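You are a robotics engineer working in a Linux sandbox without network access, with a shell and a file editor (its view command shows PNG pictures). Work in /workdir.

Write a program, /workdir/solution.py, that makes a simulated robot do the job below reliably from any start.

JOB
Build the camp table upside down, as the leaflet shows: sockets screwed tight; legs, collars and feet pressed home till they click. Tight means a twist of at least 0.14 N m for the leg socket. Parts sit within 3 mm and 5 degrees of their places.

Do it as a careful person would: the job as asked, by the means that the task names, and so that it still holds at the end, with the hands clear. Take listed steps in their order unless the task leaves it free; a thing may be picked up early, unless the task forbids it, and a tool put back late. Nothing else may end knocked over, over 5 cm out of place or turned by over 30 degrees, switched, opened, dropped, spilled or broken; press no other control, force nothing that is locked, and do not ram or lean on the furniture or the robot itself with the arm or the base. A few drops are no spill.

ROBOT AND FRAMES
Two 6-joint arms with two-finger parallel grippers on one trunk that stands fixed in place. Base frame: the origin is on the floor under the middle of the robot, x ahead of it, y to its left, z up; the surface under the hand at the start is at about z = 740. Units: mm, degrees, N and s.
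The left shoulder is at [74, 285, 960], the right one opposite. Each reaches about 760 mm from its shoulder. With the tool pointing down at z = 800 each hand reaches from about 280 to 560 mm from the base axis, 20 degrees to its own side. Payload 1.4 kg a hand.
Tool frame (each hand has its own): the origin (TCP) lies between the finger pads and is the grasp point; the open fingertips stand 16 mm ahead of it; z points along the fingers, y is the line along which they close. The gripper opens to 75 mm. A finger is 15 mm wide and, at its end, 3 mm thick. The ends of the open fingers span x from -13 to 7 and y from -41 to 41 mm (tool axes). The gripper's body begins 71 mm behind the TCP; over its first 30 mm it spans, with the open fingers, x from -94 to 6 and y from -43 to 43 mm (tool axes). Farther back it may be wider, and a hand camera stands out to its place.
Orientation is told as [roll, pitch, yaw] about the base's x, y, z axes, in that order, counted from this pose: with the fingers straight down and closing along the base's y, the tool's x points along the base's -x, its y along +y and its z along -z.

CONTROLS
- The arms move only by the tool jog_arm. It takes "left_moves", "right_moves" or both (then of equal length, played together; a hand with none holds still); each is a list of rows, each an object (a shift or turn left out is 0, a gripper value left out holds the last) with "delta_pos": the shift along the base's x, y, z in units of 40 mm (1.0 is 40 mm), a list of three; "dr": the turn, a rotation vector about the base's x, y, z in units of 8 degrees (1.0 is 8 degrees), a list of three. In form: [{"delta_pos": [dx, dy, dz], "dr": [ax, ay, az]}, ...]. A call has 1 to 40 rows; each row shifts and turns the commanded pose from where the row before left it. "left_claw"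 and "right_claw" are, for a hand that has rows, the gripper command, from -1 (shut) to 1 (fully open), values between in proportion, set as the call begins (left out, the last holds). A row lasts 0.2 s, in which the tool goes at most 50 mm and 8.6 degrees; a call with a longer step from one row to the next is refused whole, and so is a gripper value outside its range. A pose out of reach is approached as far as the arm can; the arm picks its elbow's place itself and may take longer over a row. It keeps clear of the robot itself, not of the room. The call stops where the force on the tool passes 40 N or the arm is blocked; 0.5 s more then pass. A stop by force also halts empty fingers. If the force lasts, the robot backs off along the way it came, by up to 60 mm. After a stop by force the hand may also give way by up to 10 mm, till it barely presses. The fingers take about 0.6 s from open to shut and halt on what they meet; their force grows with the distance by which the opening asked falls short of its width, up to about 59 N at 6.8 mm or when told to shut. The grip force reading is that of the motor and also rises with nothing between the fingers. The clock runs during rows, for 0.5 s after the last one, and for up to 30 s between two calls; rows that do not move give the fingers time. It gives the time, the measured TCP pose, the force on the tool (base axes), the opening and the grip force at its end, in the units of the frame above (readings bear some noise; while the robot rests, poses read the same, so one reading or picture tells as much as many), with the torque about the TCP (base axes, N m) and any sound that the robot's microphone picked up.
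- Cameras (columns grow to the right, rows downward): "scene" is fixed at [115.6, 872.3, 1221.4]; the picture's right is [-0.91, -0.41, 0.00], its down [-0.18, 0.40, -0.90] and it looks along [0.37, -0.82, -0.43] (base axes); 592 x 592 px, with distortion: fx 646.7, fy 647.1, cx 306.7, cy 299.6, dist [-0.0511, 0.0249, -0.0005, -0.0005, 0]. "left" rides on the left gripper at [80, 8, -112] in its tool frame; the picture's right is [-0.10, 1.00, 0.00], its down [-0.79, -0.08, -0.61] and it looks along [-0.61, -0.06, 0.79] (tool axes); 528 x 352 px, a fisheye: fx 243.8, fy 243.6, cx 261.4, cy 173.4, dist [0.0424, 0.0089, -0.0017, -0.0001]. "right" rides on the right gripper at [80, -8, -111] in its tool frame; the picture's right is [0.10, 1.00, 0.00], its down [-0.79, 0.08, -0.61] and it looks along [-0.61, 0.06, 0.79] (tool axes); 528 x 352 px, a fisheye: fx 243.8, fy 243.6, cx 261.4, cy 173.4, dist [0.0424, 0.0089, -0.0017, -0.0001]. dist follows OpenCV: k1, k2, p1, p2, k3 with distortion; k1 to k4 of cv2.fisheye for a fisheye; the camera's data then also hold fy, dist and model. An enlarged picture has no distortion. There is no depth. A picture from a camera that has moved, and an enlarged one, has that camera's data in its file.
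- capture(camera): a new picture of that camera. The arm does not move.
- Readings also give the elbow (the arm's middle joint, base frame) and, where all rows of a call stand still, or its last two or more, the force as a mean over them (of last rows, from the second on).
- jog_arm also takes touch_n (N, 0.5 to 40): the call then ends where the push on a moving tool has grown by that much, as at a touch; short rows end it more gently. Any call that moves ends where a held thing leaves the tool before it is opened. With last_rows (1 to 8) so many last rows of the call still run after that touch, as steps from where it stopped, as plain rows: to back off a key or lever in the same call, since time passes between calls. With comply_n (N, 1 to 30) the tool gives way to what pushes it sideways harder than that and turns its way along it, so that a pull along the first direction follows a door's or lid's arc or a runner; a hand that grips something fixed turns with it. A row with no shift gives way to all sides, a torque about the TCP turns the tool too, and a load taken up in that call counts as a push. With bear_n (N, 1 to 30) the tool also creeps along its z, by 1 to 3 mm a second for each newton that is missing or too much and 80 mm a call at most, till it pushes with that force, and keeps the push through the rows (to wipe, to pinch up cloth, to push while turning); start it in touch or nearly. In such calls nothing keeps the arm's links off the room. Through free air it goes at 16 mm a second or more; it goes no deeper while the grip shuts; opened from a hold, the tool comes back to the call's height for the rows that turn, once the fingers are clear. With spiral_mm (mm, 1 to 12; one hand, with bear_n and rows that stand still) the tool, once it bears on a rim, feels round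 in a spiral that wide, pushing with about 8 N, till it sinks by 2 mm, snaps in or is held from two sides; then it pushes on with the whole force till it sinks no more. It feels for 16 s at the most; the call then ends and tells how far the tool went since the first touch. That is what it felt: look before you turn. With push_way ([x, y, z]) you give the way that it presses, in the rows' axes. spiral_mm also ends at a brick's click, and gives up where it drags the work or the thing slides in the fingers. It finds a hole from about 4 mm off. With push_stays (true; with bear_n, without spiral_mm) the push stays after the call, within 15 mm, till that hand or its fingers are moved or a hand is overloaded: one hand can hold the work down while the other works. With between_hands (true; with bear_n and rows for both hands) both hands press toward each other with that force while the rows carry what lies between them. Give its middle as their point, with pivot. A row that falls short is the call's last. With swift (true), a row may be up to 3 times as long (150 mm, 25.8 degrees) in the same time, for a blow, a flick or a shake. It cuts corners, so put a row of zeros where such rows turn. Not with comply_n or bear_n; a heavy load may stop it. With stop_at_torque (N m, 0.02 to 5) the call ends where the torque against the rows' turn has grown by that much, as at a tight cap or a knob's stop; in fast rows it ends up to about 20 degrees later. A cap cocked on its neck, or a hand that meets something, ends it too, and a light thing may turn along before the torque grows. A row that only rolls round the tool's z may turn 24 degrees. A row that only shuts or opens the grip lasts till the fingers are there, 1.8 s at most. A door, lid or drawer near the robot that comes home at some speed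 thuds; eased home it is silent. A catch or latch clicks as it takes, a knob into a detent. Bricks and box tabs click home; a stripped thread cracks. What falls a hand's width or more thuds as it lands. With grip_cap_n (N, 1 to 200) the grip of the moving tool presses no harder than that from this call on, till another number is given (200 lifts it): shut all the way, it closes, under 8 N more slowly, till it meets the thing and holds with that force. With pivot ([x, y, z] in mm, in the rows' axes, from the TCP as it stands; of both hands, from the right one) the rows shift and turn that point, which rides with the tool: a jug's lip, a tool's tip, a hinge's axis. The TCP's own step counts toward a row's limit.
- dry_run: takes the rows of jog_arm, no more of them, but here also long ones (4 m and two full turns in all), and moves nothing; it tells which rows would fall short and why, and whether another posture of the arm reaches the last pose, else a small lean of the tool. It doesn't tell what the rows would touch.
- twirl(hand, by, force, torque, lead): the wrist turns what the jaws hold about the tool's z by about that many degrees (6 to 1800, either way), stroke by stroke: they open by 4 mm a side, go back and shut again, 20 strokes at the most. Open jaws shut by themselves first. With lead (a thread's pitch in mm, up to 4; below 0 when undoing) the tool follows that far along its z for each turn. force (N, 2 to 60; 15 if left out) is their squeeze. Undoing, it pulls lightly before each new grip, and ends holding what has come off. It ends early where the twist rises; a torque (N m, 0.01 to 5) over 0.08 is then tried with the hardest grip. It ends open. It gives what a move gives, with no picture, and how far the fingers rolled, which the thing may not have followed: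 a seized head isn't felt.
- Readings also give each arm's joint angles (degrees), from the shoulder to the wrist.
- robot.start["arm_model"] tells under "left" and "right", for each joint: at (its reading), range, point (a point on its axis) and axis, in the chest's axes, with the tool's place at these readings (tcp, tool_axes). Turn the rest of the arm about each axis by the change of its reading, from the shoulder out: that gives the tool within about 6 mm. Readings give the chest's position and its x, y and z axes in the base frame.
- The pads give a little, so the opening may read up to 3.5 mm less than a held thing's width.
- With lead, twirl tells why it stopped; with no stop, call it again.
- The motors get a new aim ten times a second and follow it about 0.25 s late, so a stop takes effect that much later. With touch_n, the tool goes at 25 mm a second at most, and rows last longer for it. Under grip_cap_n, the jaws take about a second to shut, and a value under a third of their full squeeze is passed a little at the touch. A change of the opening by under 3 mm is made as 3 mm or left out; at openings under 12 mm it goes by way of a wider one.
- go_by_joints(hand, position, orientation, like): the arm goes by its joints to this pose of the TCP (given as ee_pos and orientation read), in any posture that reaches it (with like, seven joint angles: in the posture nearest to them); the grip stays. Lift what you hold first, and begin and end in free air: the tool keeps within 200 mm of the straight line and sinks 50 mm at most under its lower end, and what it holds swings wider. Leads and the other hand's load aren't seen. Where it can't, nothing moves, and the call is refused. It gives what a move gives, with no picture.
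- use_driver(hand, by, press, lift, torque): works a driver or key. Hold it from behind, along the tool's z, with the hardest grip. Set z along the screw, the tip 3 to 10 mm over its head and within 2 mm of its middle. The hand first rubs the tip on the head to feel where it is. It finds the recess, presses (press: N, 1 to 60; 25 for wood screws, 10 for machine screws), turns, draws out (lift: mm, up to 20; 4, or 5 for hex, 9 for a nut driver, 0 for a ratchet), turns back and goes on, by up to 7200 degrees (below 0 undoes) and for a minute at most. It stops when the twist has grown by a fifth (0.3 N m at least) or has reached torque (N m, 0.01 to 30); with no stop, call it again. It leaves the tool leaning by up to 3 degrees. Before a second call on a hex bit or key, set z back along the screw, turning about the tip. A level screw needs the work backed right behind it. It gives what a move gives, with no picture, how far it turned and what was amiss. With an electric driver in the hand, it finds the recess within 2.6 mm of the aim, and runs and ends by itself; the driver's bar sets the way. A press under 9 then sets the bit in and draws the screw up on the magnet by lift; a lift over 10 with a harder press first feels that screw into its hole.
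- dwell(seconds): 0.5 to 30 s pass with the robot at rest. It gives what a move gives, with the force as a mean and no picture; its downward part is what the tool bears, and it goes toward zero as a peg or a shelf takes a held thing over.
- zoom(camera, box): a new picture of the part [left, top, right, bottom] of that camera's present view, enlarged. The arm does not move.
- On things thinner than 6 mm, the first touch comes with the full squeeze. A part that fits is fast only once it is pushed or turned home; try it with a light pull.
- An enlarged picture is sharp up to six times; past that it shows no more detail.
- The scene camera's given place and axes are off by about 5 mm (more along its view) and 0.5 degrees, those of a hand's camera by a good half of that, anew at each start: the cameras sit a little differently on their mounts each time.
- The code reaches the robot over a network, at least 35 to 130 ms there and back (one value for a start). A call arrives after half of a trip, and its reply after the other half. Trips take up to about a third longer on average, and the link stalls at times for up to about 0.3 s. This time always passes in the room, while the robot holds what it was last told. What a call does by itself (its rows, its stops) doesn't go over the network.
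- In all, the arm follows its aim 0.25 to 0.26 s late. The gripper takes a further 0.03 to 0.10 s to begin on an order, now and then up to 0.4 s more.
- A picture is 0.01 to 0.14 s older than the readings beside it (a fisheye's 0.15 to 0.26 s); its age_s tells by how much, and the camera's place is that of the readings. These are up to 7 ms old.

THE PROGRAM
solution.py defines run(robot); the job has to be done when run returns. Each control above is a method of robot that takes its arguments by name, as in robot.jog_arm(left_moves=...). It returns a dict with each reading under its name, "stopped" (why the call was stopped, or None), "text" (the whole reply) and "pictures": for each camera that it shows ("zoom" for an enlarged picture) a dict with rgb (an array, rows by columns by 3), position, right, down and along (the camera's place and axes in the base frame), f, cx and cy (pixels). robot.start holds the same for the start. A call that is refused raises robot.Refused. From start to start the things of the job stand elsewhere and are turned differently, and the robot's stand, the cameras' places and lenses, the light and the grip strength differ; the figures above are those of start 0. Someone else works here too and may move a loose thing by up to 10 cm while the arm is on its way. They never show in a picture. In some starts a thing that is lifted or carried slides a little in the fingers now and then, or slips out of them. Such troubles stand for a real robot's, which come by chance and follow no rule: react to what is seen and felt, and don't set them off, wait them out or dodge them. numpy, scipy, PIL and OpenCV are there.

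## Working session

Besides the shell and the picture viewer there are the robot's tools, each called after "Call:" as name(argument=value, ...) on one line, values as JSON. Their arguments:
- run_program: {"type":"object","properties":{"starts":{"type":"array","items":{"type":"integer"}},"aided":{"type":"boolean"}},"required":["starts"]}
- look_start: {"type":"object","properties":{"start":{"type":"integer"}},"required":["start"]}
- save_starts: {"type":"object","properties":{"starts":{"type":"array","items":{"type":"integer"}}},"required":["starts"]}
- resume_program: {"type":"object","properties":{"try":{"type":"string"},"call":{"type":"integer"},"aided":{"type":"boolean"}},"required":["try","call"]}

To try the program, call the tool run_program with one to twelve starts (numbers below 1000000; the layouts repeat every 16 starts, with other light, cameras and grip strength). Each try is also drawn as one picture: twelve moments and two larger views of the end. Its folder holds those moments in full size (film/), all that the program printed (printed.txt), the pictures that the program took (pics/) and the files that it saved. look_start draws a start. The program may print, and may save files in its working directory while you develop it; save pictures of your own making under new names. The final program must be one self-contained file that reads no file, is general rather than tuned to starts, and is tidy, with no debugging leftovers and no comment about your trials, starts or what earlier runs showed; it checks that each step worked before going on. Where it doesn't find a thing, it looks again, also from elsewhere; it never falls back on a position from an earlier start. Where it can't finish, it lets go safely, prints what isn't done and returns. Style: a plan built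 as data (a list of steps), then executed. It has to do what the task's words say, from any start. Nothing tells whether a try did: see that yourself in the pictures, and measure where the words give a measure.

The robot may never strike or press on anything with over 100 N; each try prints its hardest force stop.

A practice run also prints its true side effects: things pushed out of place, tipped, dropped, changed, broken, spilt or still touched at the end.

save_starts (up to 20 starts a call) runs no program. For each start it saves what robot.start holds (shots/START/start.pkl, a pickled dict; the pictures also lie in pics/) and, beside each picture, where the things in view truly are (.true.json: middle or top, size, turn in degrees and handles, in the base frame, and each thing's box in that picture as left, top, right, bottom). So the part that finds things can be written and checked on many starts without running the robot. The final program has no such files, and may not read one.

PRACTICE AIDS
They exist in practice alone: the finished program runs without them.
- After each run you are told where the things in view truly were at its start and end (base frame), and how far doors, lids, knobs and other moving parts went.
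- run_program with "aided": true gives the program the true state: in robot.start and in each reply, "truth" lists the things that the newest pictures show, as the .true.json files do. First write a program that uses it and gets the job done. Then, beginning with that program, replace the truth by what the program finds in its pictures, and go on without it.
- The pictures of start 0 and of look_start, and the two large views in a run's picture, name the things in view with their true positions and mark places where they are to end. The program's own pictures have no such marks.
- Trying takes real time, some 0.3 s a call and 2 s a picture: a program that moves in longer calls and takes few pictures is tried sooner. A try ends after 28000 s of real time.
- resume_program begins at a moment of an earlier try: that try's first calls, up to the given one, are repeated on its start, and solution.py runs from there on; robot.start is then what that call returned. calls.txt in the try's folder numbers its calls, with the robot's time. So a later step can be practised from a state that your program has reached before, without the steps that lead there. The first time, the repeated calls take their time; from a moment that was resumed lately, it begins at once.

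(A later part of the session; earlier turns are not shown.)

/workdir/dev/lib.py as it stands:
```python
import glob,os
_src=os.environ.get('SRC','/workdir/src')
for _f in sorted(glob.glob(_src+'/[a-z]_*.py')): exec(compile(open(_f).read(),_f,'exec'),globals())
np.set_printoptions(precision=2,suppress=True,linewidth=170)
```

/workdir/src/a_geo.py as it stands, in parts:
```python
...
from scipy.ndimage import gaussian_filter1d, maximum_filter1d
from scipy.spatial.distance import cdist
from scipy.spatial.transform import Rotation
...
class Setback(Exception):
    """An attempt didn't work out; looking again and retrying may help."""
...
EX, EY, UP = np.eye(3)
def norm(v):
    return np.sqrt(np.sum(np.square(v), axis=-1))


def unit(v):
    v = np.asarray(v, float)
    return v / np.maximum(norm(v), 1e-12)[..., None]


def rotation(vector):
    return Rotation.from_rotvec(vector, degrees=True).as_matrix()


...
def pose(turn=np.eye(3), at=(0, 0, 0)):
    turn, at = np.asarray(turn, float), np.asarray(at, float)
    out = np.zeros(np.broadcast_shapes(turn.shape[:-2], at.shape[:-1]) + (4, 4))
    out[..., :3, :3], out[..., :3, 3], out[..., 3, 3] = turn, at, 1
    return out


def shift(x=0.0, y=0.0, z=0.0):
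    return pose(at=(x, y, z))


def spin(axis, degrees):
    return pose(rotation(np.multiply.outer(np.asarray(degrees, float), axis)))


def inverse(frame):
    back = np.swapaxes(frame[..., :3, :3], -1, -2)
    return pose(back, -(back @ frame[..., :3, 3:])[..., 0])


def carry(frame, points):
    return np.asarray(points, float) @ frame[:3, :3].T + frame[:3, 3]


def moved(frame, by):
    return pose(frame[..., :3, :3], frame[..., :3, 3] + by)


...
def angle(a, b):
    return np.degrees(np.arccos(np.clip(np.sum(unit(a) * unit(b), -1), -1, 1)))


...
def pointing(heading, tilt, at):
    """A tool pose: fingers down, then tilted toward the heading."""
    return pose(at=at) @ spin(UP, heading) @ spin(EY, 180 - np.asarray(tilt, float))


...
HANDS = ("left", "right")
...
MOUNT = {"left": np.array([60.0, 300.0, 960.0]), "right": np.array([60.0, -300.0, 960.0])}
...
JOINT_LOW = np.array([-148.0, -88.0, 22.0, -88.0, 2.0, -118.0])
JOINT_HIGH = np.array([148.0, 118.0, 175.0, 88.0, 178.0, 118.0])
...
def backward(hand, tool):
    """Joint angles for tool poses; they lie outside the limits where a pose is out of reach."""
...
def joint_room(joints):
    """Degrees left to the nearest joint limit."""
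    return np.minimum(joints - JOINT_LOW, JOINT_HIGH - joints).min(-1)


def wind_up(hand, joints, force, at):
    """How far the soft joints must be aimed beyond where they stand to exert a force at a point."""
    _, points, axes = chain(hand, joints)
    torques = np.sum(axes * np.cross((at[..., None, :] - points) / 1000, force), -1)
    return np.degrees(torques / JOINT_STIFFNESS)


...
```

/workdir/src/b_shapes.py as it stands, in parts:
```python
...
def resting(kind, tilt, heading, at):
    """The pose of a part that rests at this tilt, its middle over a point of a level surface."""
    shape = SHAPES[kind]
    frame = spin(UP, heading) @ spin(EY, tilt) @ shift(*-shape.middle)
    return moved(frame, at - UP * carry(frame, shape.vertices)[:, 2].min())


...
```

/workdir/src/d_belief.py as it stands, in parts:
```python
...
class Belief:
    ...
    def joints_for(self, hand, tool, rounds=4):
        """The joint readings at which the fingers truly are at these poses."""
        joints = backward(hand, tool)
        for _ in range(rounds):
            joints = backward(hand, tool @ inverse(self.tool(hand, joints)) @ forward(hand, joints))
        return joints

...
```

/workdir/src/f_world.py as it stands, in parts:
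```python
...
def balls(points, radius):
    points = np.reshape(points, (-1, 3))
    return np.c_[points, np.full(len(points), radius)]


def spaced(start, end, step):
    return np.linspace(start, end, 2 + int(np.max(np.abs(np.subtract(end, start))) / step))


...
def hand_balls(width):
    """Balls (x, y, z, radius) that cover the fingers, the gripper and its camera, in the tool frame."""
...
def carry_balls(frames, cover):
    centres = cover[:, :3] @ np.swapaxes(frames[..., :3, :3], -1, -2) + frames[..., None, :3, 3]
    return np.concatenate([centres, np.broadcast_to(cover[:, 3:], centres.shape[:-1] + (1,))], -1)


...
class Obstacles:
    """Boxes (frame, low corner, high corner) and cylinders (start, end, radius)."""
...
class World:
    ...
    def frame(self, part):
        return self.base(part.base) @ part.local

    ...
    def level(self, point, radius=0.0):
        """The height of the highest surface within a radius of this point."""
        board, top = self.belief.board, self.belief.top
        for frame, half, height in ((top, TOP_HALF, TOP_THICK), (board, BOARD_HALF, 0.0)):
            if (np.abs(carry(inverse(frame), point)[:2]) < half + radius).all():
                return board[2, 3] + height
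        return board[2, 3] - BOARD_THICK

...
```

```bash
cd /workdir; cat > src/g_plan.py <<'E'
# ---------------------------------------------------------------- grips, routes and paths

SPARE = 14.0
BACK_OFF = 36.0
EYE = pose(rotation(-37.6 * EY) @ rotation(90 * UP), (80, 0, -112))


@dataclass
class Grasp:
    """The tool's pose in a part's frame, the width held, and how poor a hold that is."""
    frame: np.ndarray
    width: float
    cost: float


def in_view(points, width):
    """Whether the hand's camera has a free sight of these tool-frame points."""
    local = carry(inverse(EYE), points)
    framed = np.abs(np.arctan2(local[:, :2], local[:, 2:])) < np.radians([50, 37])
    free = angle((points - EYE[:3, 3]) * [1, 0, 1], UP) < (50 if width > 11 else 27)
    return framed.all(-1) & free


@functools.cache
def grasps(kind):
    shape = SHAPES[kind]
    body = Obstacles([], shape.cylinders)
    rod = len(shape.symmetries) == 2
    rolls = np.arange(120, 241, 15) if rod else [0]
    tilts = [sign * t for sign in (1, -1) for t in (range(40, 141, 10) if rod else range(0, 146, 5))][not rod:]
    sections, found = np.array(FINGER)[::-1], []
    for low, high, width in shape.bands[1:2] if rod else shape.bands:
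        line = np.outer(np.arange(low + 0.25, high, 0.5), UP)
        heights = spaced(low + 2, high - 2, 3 if high - low < 25 else 18)
        fingers, rest = (hand_balls(round(width + 1.5))[select(hand_balls(round(width + 1.5))[:, 3], 2)]
                         for select in (np.less_equal, np.greater))
        for roll, tilt in itertools.product(rolls, tilts):
            tools = np.array([spin(UP, roll + 180 * (rod and tilt < 0)) @ pointing(0, tilt, (0, 0, height)) @ shift(z=-depth)
                              for height in heights for depth in ((9,) if rod else (1, 5, 9))])
            x, _, z = np.moveaxis(carry_balls(inverse(tools), balls(line, 0))[..., :3], -1, 0)
            inside = np.minimum(np.minimum(16 - z, 7 - x), 0.8 * (x - np.interp(z, sections[:, 0], sections[:, 1])))
            contact = np.sum(np.clip((inside - 1) / 3, 0, 1) * (z > -25), -1) / 2
            tools = shape.spine @ tools
            fingers[:, 3] = 0
            fine = (contact > 3.5) & (body.gap(carry_balls(tools, fingers)) > 0) & (body.gap(carry_balls(tools, rest)) > 3)
            for tool, length in zip(tools[fine], contact[fine]):
                unseen = 1 - in_view(carry(inverse(tool), shape.marks), width).max()
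                found.append(Grasp(tool, width, 4 / min(length, 14) + 1.5 * unseen))
    return found


class Stance:
    """A pose of a part, and the ways in which each hand can come and go there."""

    def __init__(self, world, part, frame, rise, force=0.0, choices=None):
        self.world, self.part, self.frame, self.rise, self.force = world, part, frame, rise, force
        self.grasps = choices or grasps(part.kind)
        self.symmetries = SHAPES[part.kind].symmetries

    def tools(self, index):
        return self.frame @ self.symmetries @ self.grasps[index].frame

    @functools.cache
    def obstacles(self, hand):
        return self.world.obstacles(hand, self.part)

    @functools.cache
    def rough(self, hand):
        """A lower bound on the cost, by grasp and symmetry, from reach and height alone."""
        tools = self.frame @ self.symmetries @ np.array([grasp.frame for grasp in self.grasps])[:, None]
        lowest = carry_balls(tools, balls([(7, 0, 16), (-5, 0, 16), (-94, 0, -63), (87, 0, -120)], 0))[..., 2]
        likely = (lowest - [0, 0, 0, 22]).min(-1) > self.world.level(self.frame[:3, 3]) - BOARD_THICK
        likely &= joint_room(backward(hand, tools)) > -15
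        joints = self.world.belief.joints_for(hand, tools[likely], 2)
        pressed = joints + wind_up(hand, joints, -self.force * UP, tools[likely][:, :3, 3])
        costs = np.full(likely.shape, np.inf)
        costs[likely] = (strain(joints) + np.where(joint_room(pressed) > 0, norm(pressed - joints) / 40, 2)
                         + np.abs(joints[:, 4:] - [90, 0]).sum(-1) / 300)
        return costs

    @functools.cache
    def exact(self, hand, index):
        """The cost of a grasp under each symmetry, with the way up and the way back checked."""
        costs, tools = self.rough(hand)[index].copy(), self.tools(index)
        least = np.full(len(costs), np.inf)
        for poses in (tools, moved(tools, self.rise * UP), tools @ shift(z=-BACK_OFF),
                      moved(tools, self.rise * UP / 2), tools @ shift(z=-BACK_OFF / 2)):
            alive = np.flatnonzero(np.isfinite(costs))
            if len(alive):
                joints = self.world.belief.joints_for(hand, poses[alive], 2)
                gaps = self.world.gaps(self.obstacles(hand), hand, joints, self.grasps[index].width + SPARE)
                least[alive] = np.minimum(least[alive], gaps)
                costs[alive[(gaps < 1.5) | (joint_room(joints) < 2)]] = np.inf
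        return costs + 0.6 * np.maximum(0, 1 - least / 10) + 1.2 * np.maximum(0, 1 - least / 4)


def strain(joints):
    room = joint_room(joints)
    return np.where(room > 3, np.maximum(0, 1 - room / 18), np.inf)


@dataclass
class Move:
    hand: str
    grasp: Grasp
    pick: np.ndarray
    target: Stance
    cost: float


def best_move(start, end, limit=np.inf):
    """The cheapest single grip that takes a part from one stance to another."""
    best = None
    own = np.array([grasp.cost for grasp in start.grasps])
    for hand in HANDS:
        if not np.isfinite(start.rough(hand)).any():
            continue
        bounds = own + start.rough(hand).min(1) + end.rough(hand).min(1)
        for index in np.argsort(bounds):
            if not bounds[index] < limit - 0.25:
                break
            first = start.exact(hand, index)
            if own[index] + first.min() + end.rough(hand)[index].min() < limit:
                cost = own[index] + first.min() + end.exact(hand, index).min()
                if cost < limit:
                    best, limit = Move(hand, start.grasps[index], start.tools(index)[first.argmin()], end, cost), cost
    return best


def free_spots(world, part, near, count):
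    """Level places with room around them, best first and well apart."""
    board, reach = world.belief.board, SHAPES[part.kind].height / 2 + 12
    spots = carry(board, [(x, y, 0) for x in range(-130, 131, 13) for y in range(-520, 400, 13)])
    spots = np.array([(*spot[:2], world.level(spot)) for spot in spots
                      if world.level(spot, reach + 4) == world.level(spot, -reach - 4)])
    obstacles = world.obstacles(skip=part, surfaces=False)
    room = obstacles.gap(np.c_[spots + 12 * UP, np.full(len(spots), reach)][:, None])
    wide = obstacles.gap(np.c_[spots + 90 * UP, np.full(len(spots), 60)][:, None])
    costs = np.where(room > 4, norm(spots - near) / 200 - room / 25 - wide / 50, np.inf)
    chosen = []
    while len(chosen) < count and np.isfinite(costs).any():
        chosen.append(spots[costs.argmin()])
        costs[norm(spots - chosen[-1]) < 70] = np.inf
    return chosen


def stages(world, part, near, choices=None):
    """Stances in which a part can be set down to be gripped anew."""
    tilts = SHAPES[part.kind].tilts
    spots = free_spots(world, part, near, 6)
    frames = [resting(part.kind, 0, 0, spot) for spot in spots if 0 in tilts]
    frames += [resting(part.kind, tilt, heading, spot) for spot in spots[:2] for tilt in tilts if tilt % 180
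               for heading in range(0, 360, 30)]
    return [Stance(world, part, frame, 30, choices=choices) for frame in frames]


def route(world, part, goal, regrip=1.2):
    """The first move of the cheapest way to take a part to its goal, with up to two stops."""
    start = Stance(world, part, world.frame(part), 40)
    best = best_move(start, goal)
    limit = best.cost if best else np.inf
    if limit < 3.5:
        return best
    stops = stages(world, part, (start.frame[:3, 3] + goal.frame[:3, 3]) / 2)
    for stop in stops:
        first = best_move(start, stop, limit - regrip - 0.8)
        second = first and best_move(stop, goal, limit - regrip - first.cost)
        if second:
            best, limit = first, first.cost + second.cost + regrip
        if limit < 5:
            break
    if best is None:
        lasts = [stop for stop in stops if best_move(stop, goal)][:3]
        firsts = sorted(filter(None, (best_move(start, stop) for stop in stops)), key=lambda move: move.cost)
        best = next((first for first in firsts if any(best_move(first.target, last) for last in lasts)), None)
    return best


def joint_span(start, end):
    """About how far the hand travels between two postures, in mm."""
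    return norm((end - start) * [9, 8, 6, 4, 3.5, 2.5])


def find_path(world, hand, goal, width, load=None, margin=18.0):
    """Joint waypoints to a goal posture, by way of raised postures where the straight way is blocked."""
    start, obstacles = world.arms[hand].joints, world.obstacles(hand)
    ends = np.array([start, goal])
    tight = world.gaps(obstacles, hand, ends, width, load) - 1.5

    @functools.cache
    def free(i, j):
        samples = np.linspace(nodes[i], nodes[j], 2 + int(joint_span(nodes[i], nodes[j]) / 12))
        needed = np.minimum(margin, (tight + 0.15 * joint_span(ends, samples[:, None])).min(-1))
        return all((world.gaps(obstacles, hand, samples[k::4], width, load) >= needed[k::4]).all()
                   for k in range(min(4, len(samples))))

    tools = world.belief.tool(hand, ends)
    lifts = [np.array([0, -a, -b, c, 0, 0]) for a, b, c in ((12, 0, 6), (25, 0, 12), (25, 20, 30), (45, -10, 20))]
    near = [[joints + lift for lift in lifts]
            + [world.belief.joints_for(hand, moved(tool, up * UP - back * unit((tool[:3, 3] - MOUNT[hand]) * [1, 1, 0])), 2)
               for up, back in ((40, 0), (90, 0), (150, 0), (40, 60), (110, 70), (200, 80))]
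            + [world.belief.joints_for(hand, tool @ shift(z=-70), 2)] for joints, tool in zip(ends, tools)]
    nodes = [start, goal] + [joints for side in near for joints in side if joint_room(joints) > 1]
    nodes += list(np.clip(np.random.default_rng().normal(ends.mean(0) - [0, 25, 5, 0, 0, 0], [20, 15, 20, 25, 20, 30], (12, 6)),
                          JOINT_LOW + 5, JOINT_HIGH - 5))
    nodes = np.array(nodes)
    usable = np.r_[True, True, world.gaps(obstacles, hand, nodes[2:], width, load) > min(margin, tight.min() + 5)]
    lengths = np.where(usable & usable[:, None], joint_span(nodes, nodes[:, None]) + 40, np.inf)
    while True:
        _, before = dijkstra(np.where(np.isfinite(lengths), lengths, 0), indices=1, return_predecessors=True)
        if before[0] < 0:
            raise Setback(f"no clear path for the {hand} arm")
        path = [0]
        while path[-1] != 1:
            path.append(before[path[-1]])
        blocked = next((edge for edge in zip(path, path[1:]) if not free(*edge)), None)
        if blocked is None:
            return nodes[path[1:]]
        lengths[blocked], lengths[blocked[::-1]] = np.inf, np.inf


def viewpoints(world, hand, target, distance, seen_from=(), skip=None):
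    """Postures from which a hand's camera has a free, steep view of a point, best first."""
    turns = np.array([pointing(heading, tilt, (0, 0, 0)) for heading in range(-120, 121, 15) for tilt in range(-15, 61, 10)])
    rays = np.concatenate([turns[:, :3, :3] @ rotation(-a * EY)[:, 2] for a in (12, 27)] * 3)
    ranges = np.repeat(distance * np.array([1, 1.3, 1.7]), len(rays) // 3)
    eyes = target - rays * ranges[:, None]
    turns = np.concatenate([turns] * 6)
    tools = moved(turns, eyes - turns[:, :3, :3] @ EYE[:3, 3])
    joints = world.belief.joints_for(hand, tools, 2)
    costs = (strain(joints) + angle(rays, -UP) / 40 + ranges / distance + np.abs(joints[:, 4:] - [90, 0]).sum(-1) / 150
             + joint_span(joints, world.arms[hand].joints) / 1500)
    for eye in seen_from:
        costs += 2 * np.maximum(0, 1 - angle(rays, target - eye) / 30)
    order = np.argsort(costs)[:min(120, np.isfinite(costs).sum())]
    if not len(order):
        return []
    sights = target - rays[order, None] * np.linspace(25, ranges[order], 30).T[..., None]
    hidden = world.obstacles(hand, skip, surfaces=False).gap(np.concatenate([sights, np.full((len(order), 30, 1), 12)], -1)) < 0
    clear = world.gaps(world.obstacles(hand), hand, joints[order], OPEN) > 20
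    return [joints[k] for _, k in sorted(zip((costs[order] + 1.5 * hidden)[clear], order[clear]))]


E
sed -i 's/^from scipy.spatial.distance/from scipy.sparse.csgraph import dijkstra\nfrom scipy.spatial.distance/' src/a_geo.py
cd dev; python - <<'E'
from dbg import *
import time,collections
print(EYE)
for k in ('socket','leg','collar','foot','long brace','short brace'):
    t=time.time();G=grasps(k);print(k,len(G),round(time.time()-t,2),collections.Counter(g.width for g in G),np.percentile([g.cost for g in G],[0,25,50,75,100]))
E
```

```text
[[   0.     -0.79   -0.61   80.  ]
 [   1.      0.      0.      0.  ]
 [   0.     -0.61    0.79 -112.  ]
 [   0.      0.      0.      1.  ]]
socket 1538 1.27 Counter({30: 1062, 24: 476}) [0.29 0.29 0.33 0.42 0.62]
leg 1378 1.17 Counter({16: 765, 12: 613}) [0.29 0.29 0.36 1.79 2.12]
collar 708 0.27 Counter({22: 708}) [0.33 0.33 0.37 0.44 0.62]
foot 666 0.57 Counter({23: 531, 20.2: 135}) [0.35 0.47 0.47 0.52 0.63]Traceback (most recent call last):
  File "<stdin>", line 5, in <module>
    return _quantile_unchecked(
        a, q, axis, out, overwrite_input, method, keepdims, weights)
    return _ureduce(a,
                    func=_quantile_ureduce_func,
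    ...<5 lines>...
                    overwrite_input=overwrite_input,
                    method=method)
    r = func(a, **kwargs)
    result = _quantile(arr,
                       quantiles=q,
    ...<2 lines>...
                       out=out,
                       weights=wgt)
    slices_having_nans = np.isnan(arr[-1, ...])
                                  ~~~^^^^^^^^^
IndexError: index -1 is out of bounds for axis 0 with size 0
```

```bash
cd /workdir; ls; ls runs; wc -l src/*.py dev/*.py; cat src/a_geo.py src/b_shapes.py
```

```text
dev
pics
runs
shots
solution.py
src
start0
survey.py
tile.py
002_start1
003_start0
004_start0
005_start0
005_start15
006_start0
007_start0
008_start0
008_start1
008_start2
008_start3
008_start4
008_start5
008_start6
008_start7
009_start0
009_start6
010_start6
  185 src/a_geo.py
  104 src/b_shapes.py
  270 src/c_vision.py
  159 src/d_belief.py
  124 src/e_arm.py
  163 src/f_world.py
  243 src/g_plan.py
   35 dev/cam.py
   29 dev/dbg.py
    9 dev/fingers.py
   25 dev/fiterr.py
   57 dev/kin.py
    4 dev/lib.py
   87 dev/loc0.py
   43 dev/mv.py
   19 dev/prof.py
   14 dev/stiff.py
   13 dev/t1.py
   13 dev/t2.py
   28 dev/t3.py
   37 dev/t4.py
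   13 dev/t5.py
   19 dev/t6.py
   12 dev/t7.py
   36 dev/xp.py
 1741 total
"""Builds the camp table upside down: sockets, legs, braces, collars and feet.

The hand cameras calibrate the arms against the board and the table top, and measure every
part before it is gripped, in the fingers and where it ends up. A small planner picks hand,
grip and path, and sets a part down in between where one grip can't do the move.
Lengths are in mm, angles in degrees, poses are 4x4 matrices in the robot's base frame.
"""
import functools
import itertools
import math
from dataclasses import dataclass, field

import cv2
import numpy as np
from scipy.ndimage import gaussian_filter1d, maximum_filter1d
from scipy.sparse.csgraph import dijkstra
from scipy.spatial.distance import cdist
from scipy.spatial.transform import Rotation

cv2.setNumThreads(1)


class Setback(Exception):
    """An attempt didn't work out; looking again and retrying may help."""


# ---------------------------------------------------------------- rigid motion

EX, EY, UP = np.eye(3)


def norm(v):
    return np.sqrt(np.sum(np.square(v), axis=-1))


def unit(v):
    v = np.asarray(v, float)
    return v / np.maximum(norm(v), 1e-12)[..., None]


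def rotation(vector):
    return Rotation.from_rotvec(vector, degrees=True).as_matrix()


def rotvec(matrix):
    return Rotation.from_matrix(matrix).as_rotvec(degrees=True)


def pose(turn=np.eye(3), at=(0, 0, 0)):
    turn, at = np.asarray(turn, float), np.asarray(at, float)
    out = np.zeros(np.broadcast_shapes(turn.shape[:-2], at.shape[:-1]) + (4, 4))
    out[..., :3, :3], out[..., :3, 3], out[..., 3, 3] = turn, at, 1
    return out


def shift(x=0.0, y=0.0, z=0.0):
    return pose(at=(x, y, z))


def spin(axis, degrees):
    return pose(rotation(np.multiply.outer(np.asarray(degrees, float), axis)))


def inverse(frame):
    back = np.swapaxes(frame[..., :3, :3], -1, -2)
    return pose(back, -(back @ frame[..., :3, 3:])[..., 0])


def carry(frame, points):
    return np.asarray(points, float) @ frame[:3, :3].T + frame[:3, 3]


def moved(frame, by):
    return pose(frame[..., :3, :3], frame[..., :3, 3] + by)


def nudged(frame, twist):
    """Turns a frame about its own origin and shifts it, both in base axes."""
    return pose(rotation(twist[:3]) @ frame[:3, :3], frame[:3, 3] + twist[3:])


def twist_between(start, end):
    turn = rotvec(end[..., :3, :3] @ np.swapaxes(start[..., :3, :3], -1, -2))
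    return np.concatenate([turn, end[..., :3, 3] - start[..., :3, 3]], -1)


def angle(a, b):
    return np.degrees(np.arccos(np.clip(np.sum(unit(a) * unit(b), -1), -1, 1)))


def swing(a, b):
    """The shortest turn that takes direction a to direction b."""
    return unit(np.cross(a, b)) * angle(a, b)


def pointing(heading, tilt, at):
    """A tool pose: fingers down, then tilted toward the heading."""
    return pose(at=at) @ spin(UP, heading) @ spin(EY, 180 - np.asarray(tilt, float))


# ---------------------------------------------------------------- arm kinematics

HANDS = ("left", "right")
SIDE = {"left": -1.0, "right": 1.0}
MOUNT = {"left": np.array([60.0, 300.0, 960.0]), "right": np.array([60.0, -300.0, 960.0])}
SHOULDER, UPPER_ARM, FOREARM, WRIST = 20.0, 264.0, math.hypot(245, 60), 74.0
FOREARM_BEND = math.atan2(60, 245)
TOOL_OFFSET, TOOL_LENGTH = 44.0, 166.3
JOINT_LOW = np.array([-148.0, -88.0, 22.0, -88.0, 2.0, -118.0])
JOINT_HIGH = np.array([148.0, 118.0, 175.0, 88.0, 178.0, 118.0])
JOINT_STIFFNESS = np.array([80.0, 80.0, 80.0, 10.0, 10.0, 10.0])


def chain(hand, joints):
    """Tool pose, and a point on each joint's axis with that axis."""
    q = np.radians(joints)[..., None]
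    side = SIDE[hand]
    yaw = side * q[..., 0, :]
    out = np.cos(yaw) * EX + np.sin(yaw) * EY
    across = np.cos(yaw) * EY - np.sin(yaw) * EX

    def leaning(t):
        return np.sin(t) * out + np.cos(t) * UP

    pitch = q[..., 1, :] + q[..., 2, :] + q[..., 3, :]
    mount = MOUNT[hand] + 0 * out
    shoulder = mount + SHOULDER * out
    elbow = shoulder + UPPER_ARM * leaning(q[..., 1, :])
    wrist = elbow + FOREARM * leaning(q[..., 1, :] + q[..., 2, :] - FOREARM_BEND)
    cross = wrist + WRIST * leaning(pitch)
    back = leaning(pitch + math.pi / 2)
    sway, roll = side * (math.pi / 2 - q[..., 4, :]), side * q[..., 5, :]
    z = np.cos(sway) * leaning(pitch) + np.sin(sway) * across
    x = np.cos(roll) * back + np.sin(roll) * np.cross(z, back)
    tool = pose(np.stack([x, np.cross(z, x), z], -1), cross + TOOL_LENGTH * z + TOOL_OFFSET * x)
    points = np.stack([mount, shoulder, elbow, wrist, cross, cross], -2)
    axes = np.stack([side * UP + 0 * out, across, across, across, side * back, side * z], -2)
    return tool, points, axes


def forward(hand, joints):
    return chain(hand, joints)[0]


def backward(hand, tool):
    """Joint angles for tool poses; they lie outside the limits where a pose is out of reach."""
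    side = SIDE[hand]
    x, z = tool[..., :3, 0], tool[..., :3, 2]
    cross = tool[..., :3, 3] - TOOL_LENGTH * z - TOOL_OFFSET * x - MOUNT[hand]
    out = unit(cross * [1, 1, 0])
    sway = np.arcsin(np.clip(np.sum(z * np.cross(UP, out), -1), -1, 1))
    pitch = np.arctan2(np.sum(z * out, -1), z[..., 2]) % (2 * math.pi)
    far = np.sum(cross * out, -1) - SHOULDER - WRIST * np.sin(pitch)
    high = cross[..., 2] - WRIST * np.cos(pitch)
    cosine = (far**2 + high**2 - UPPER_ARM**2 - FOREARM**2) / (2 * UPPER_ARM * FOREARM)
    bend = np.arccos(np.clip(cosine, -1, 1))
    lift = np.arctan2(far, high) - np.arctan2(FOREARM * np.sin(bend), UPPER_ARM + FOREARM * np.cos(bend))
    back = np.cos(pitch)[..., None] * out - np.sin(pitch)[..., None] * UP
    roll = np.arctan2(np.sum(x * np.cross(z, back), -1), np.sum(x * back, -1))
    elbow = bend + FOREARM_BEND
    return np.degrees(np.stack([side * np.arctan2(out[..., 1], out[..., 0]), lift, elbow,
                                pitch - lift - elbow, math.pi / 2 - side * sway, side * roll], -1))


def joint_room(joints):
    """Degrees left to the nearest joint limit."""
    return np.minimum(joints - JOINT_LOW, JOINT_HIGH - joints).min(-1)


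def wind_up(hand, joints, force, at):
    """How far the soft joints must be aimed beyond where they stand to exert a force at a point."""
    _, points, axes = chain(hand, joints)
    torques = np.sum(axes * np.cross((at[..., None, :] - points) / 1000, force), -1)
    return np.degrees(torques / JOINT_STIFFNESS)


def weight_torques(hand, joints):
    """Rough gravity load (N m) on the shoulder, the elbow and the two wrist joints."""
    tool, points, axes = chain(hand, joints)
    masses = np.triu(np.tile([1.0, 0.9, 0.75, 0.7], (4, 1)))
    ends = np.concatenate([points[..., 2:5, :], points[..., 4:5, :] + 140 * tool[..., None, :3, 2]], -2)
    levers = masses @ ((points[..., 1:5, :] + ends) / 2) - masses.sum(1)[:, None] * points[..., 1:5, :]
    return np.sum(np.cross(levers, -9.81e-3 * UP) * axes[..., 1:5, :], -1)


# ---------------------------------------------------------------- the kit and the hands

# Heights are counted from the board's face, places from the middle of the board or the top.
BOARD_HALF, BOARD_THICK = np.array([155.0, 418.5]), 11.0
TABLE_LOW, TABLE_HIGH = np.array([-200.0, -620.0]), np.array([450.0, 620.0])
TOP_HALF, TOP_THICK = np.array([115.0, 160.0]), 5.0
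CORNERS = [(85.0, -130.0), (85.0, 130.0), (-85.0, -130.0), (-85.0, 130.0)]
CUPS = [(115.0, -212.0 - 57 * k) for k in range(4)]
CRADLES = [("short brace", 211.0), ("short brace", 269.0), ("long brace", 327.0), ("long brace", 385.0)]
RING = np.stack([np.cos(np.arange(48) * math.pi / 24), np.sin(np.arange(48) * math.pi / 24)], -1)


def lathe(material, profile, frame=np.eye(4)):
    """Convex pieces (material, vertices) of a turned shape given as (radius, height) pairs."""
    rings = [carry(frame, np.c_[r * RING, np.full(len(RING), z)]) for r, z in profile]
    return [(material, np.vstack(pair)) for pair in zip(rings, rings[1:])]


def block(low, high):
    return np.array(list(itertools.product(*zip(low, high))), float)


@dataclass
class Shape:
    """Convex pieces for vision, cylinders for collisions, and what matters for gripping it.

    The bands (from, to, diameter) lie along the z axis of the spine; marks are the points that
    should stay in view when it is held; tilts are those in which it rests on a level surface.
    """
    pieces: list
    cylinders: list
    height: float
    bands: list = ()
    spine: np.ndarray = field(default_factory=pose)
    marks: list = ()
    symmetries: np.ndarray = field(default_factory=lambda: spin(UP, np.arange(0, 360, 10)))
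    tilts: tuple = (0,)

    @property
    def middle(self):
        return np.array([0, 0, self.height / 2])

    @property
    def vertices(self):
        return np.vstack([vertices for _, vertices in self.pieces])


def turned(profiles, bands, **more):
    pieces = [piece for material, profile in profiles for piece in lathe(material, profile)]
    cylinders = [((0, 0, low), (0, 0, high), diameter / 2) for low, high, diameter in bands]
    return Shape(pieces, cylinders, bands[-1][1], bands, marks=[(0, 0, 0)], **more)


def brace_shape(half):
    spine = shift(z=5) @ spin(EY, 90)
    pieces = lathe("steel", [(3.5, z) for z in np.linspace(25 - half, half - 25, 5)], spine)
    cylinders = [((12 - half, 0, 5), (half - 12, 0, 5), 4.5)]
    for end in (-1, 1):
        pieces += lathe("dark", [(11.3, 0), (12, 0.7), (12, 9.3), (11.3, 10)], shift(x=end * half))
        pieces.append(("dark", block((end * (half - 25), -5, 0.5), (end * (half - 11), 5, 9.5))))
        cylinders.append(((end * half, 0, 0), (end * half, 0, 10), 12))
    bands = [(-half - 12, 26 - half, 24), (26 - half, half - 26, 7), (half - 26, half + 12, 24)]
    return Shape(pieces, cylinders, 10, bands, spine, [(-half, 0, 5), (half, 0, 5)], spin(UP, [0, 180]))


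SHAPES = {
    "socket": turned([("dark", [(14.85, 0), (14.85, 14), (12, 20.3), (12, 39.4), (11.5, 40)])],
                     [(0, 16, 30), (16, 20, 27), (20, 40, 24)], tilts=(96.4, 0, 180)),
    "leg": turned([("orange", [(6.5, 0), (8, 1.5), (8, 45), (8, 87.5), (7.5, 88)]),
                   ("steel", [(6, 88), (6, 125), (6, 158), (4.5, 160)])],
                  [(0, 88, 16), (88, 160, 12)], tilts=(90,)),
    "collar": turned([("blue", [(10.4, 0), (11, 0.6), (11, 11.4), (10.4, 12)])], [(0, 12, 22)], tilts=(0, 90)),
    "foot": turned([("dark", [(10.1, 0), (10.1, 12.6), (11.5, 17.6), (11.5, 21), (9.8, 22.7)])],
                   [(0, 14, 20.2), (14, 22.7, 23)], tilts=(0, 85.4, 180)),
    "long brace": brace_shape(130),
    "short brace": brace_shape(85),
    "stud": turned([("steel", [(3.9, 0), (3.9, 11), (3, 12)])], [(0, 12, 8)]),
    "cup": turned([("steel", [(13, 0), (13, 22)])], [(0, 22, 26)]),
}


def resting(kind, tilt, heading, at):
    """The pose of a part that rests at this tilt, its middle over a point of a level surface."""
    shape = SHAPES[kind]
    frame = spin(UP, heading) @ spin(EY, tilt) @ shift(*-shape.middle)
    return moved(frame, at - UP * carry(frame, shape.vertices)[:, 2].min())


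# Cross sections of a finger from its tip back: z, least x, and its thickness at the front and back edges.
FINGER = [(16, -5.6, 2.7, 2.7), (-11.4, -25.4, 7.6, 5), (-35, -39.3, 17.2, 10), (-53, -68, 25, 18), (-63, -94, 26, 22)]


def finger_pieces(width, sections=FINGER):
    """Both fingers as convex pieces in the tool frame."""
    rings = [np.array([(7, 0, z), (x, 0, z), (7, front, z), (x, back, z)]) + [0, width / 2, 0]
             for z, x, front, back in sections]
    return [np.vstack(pair) * [1, side, 1] for side in (1, -1) for pair in zip(rings, rings[1:])]


def hand_pieces(width):
    half = max(45, width / 2 + 26)
    body = [block((-94, -half, -74), (7, half, -63)), block((-94, -43, -101), (7, 43, -74))]
    body += [vertices for _, vertices in lathe("dark", [(31, -200), (31, -101)], shift(x=-TOOL_OFFSET))]
    return finger_pieces(width) + body
```

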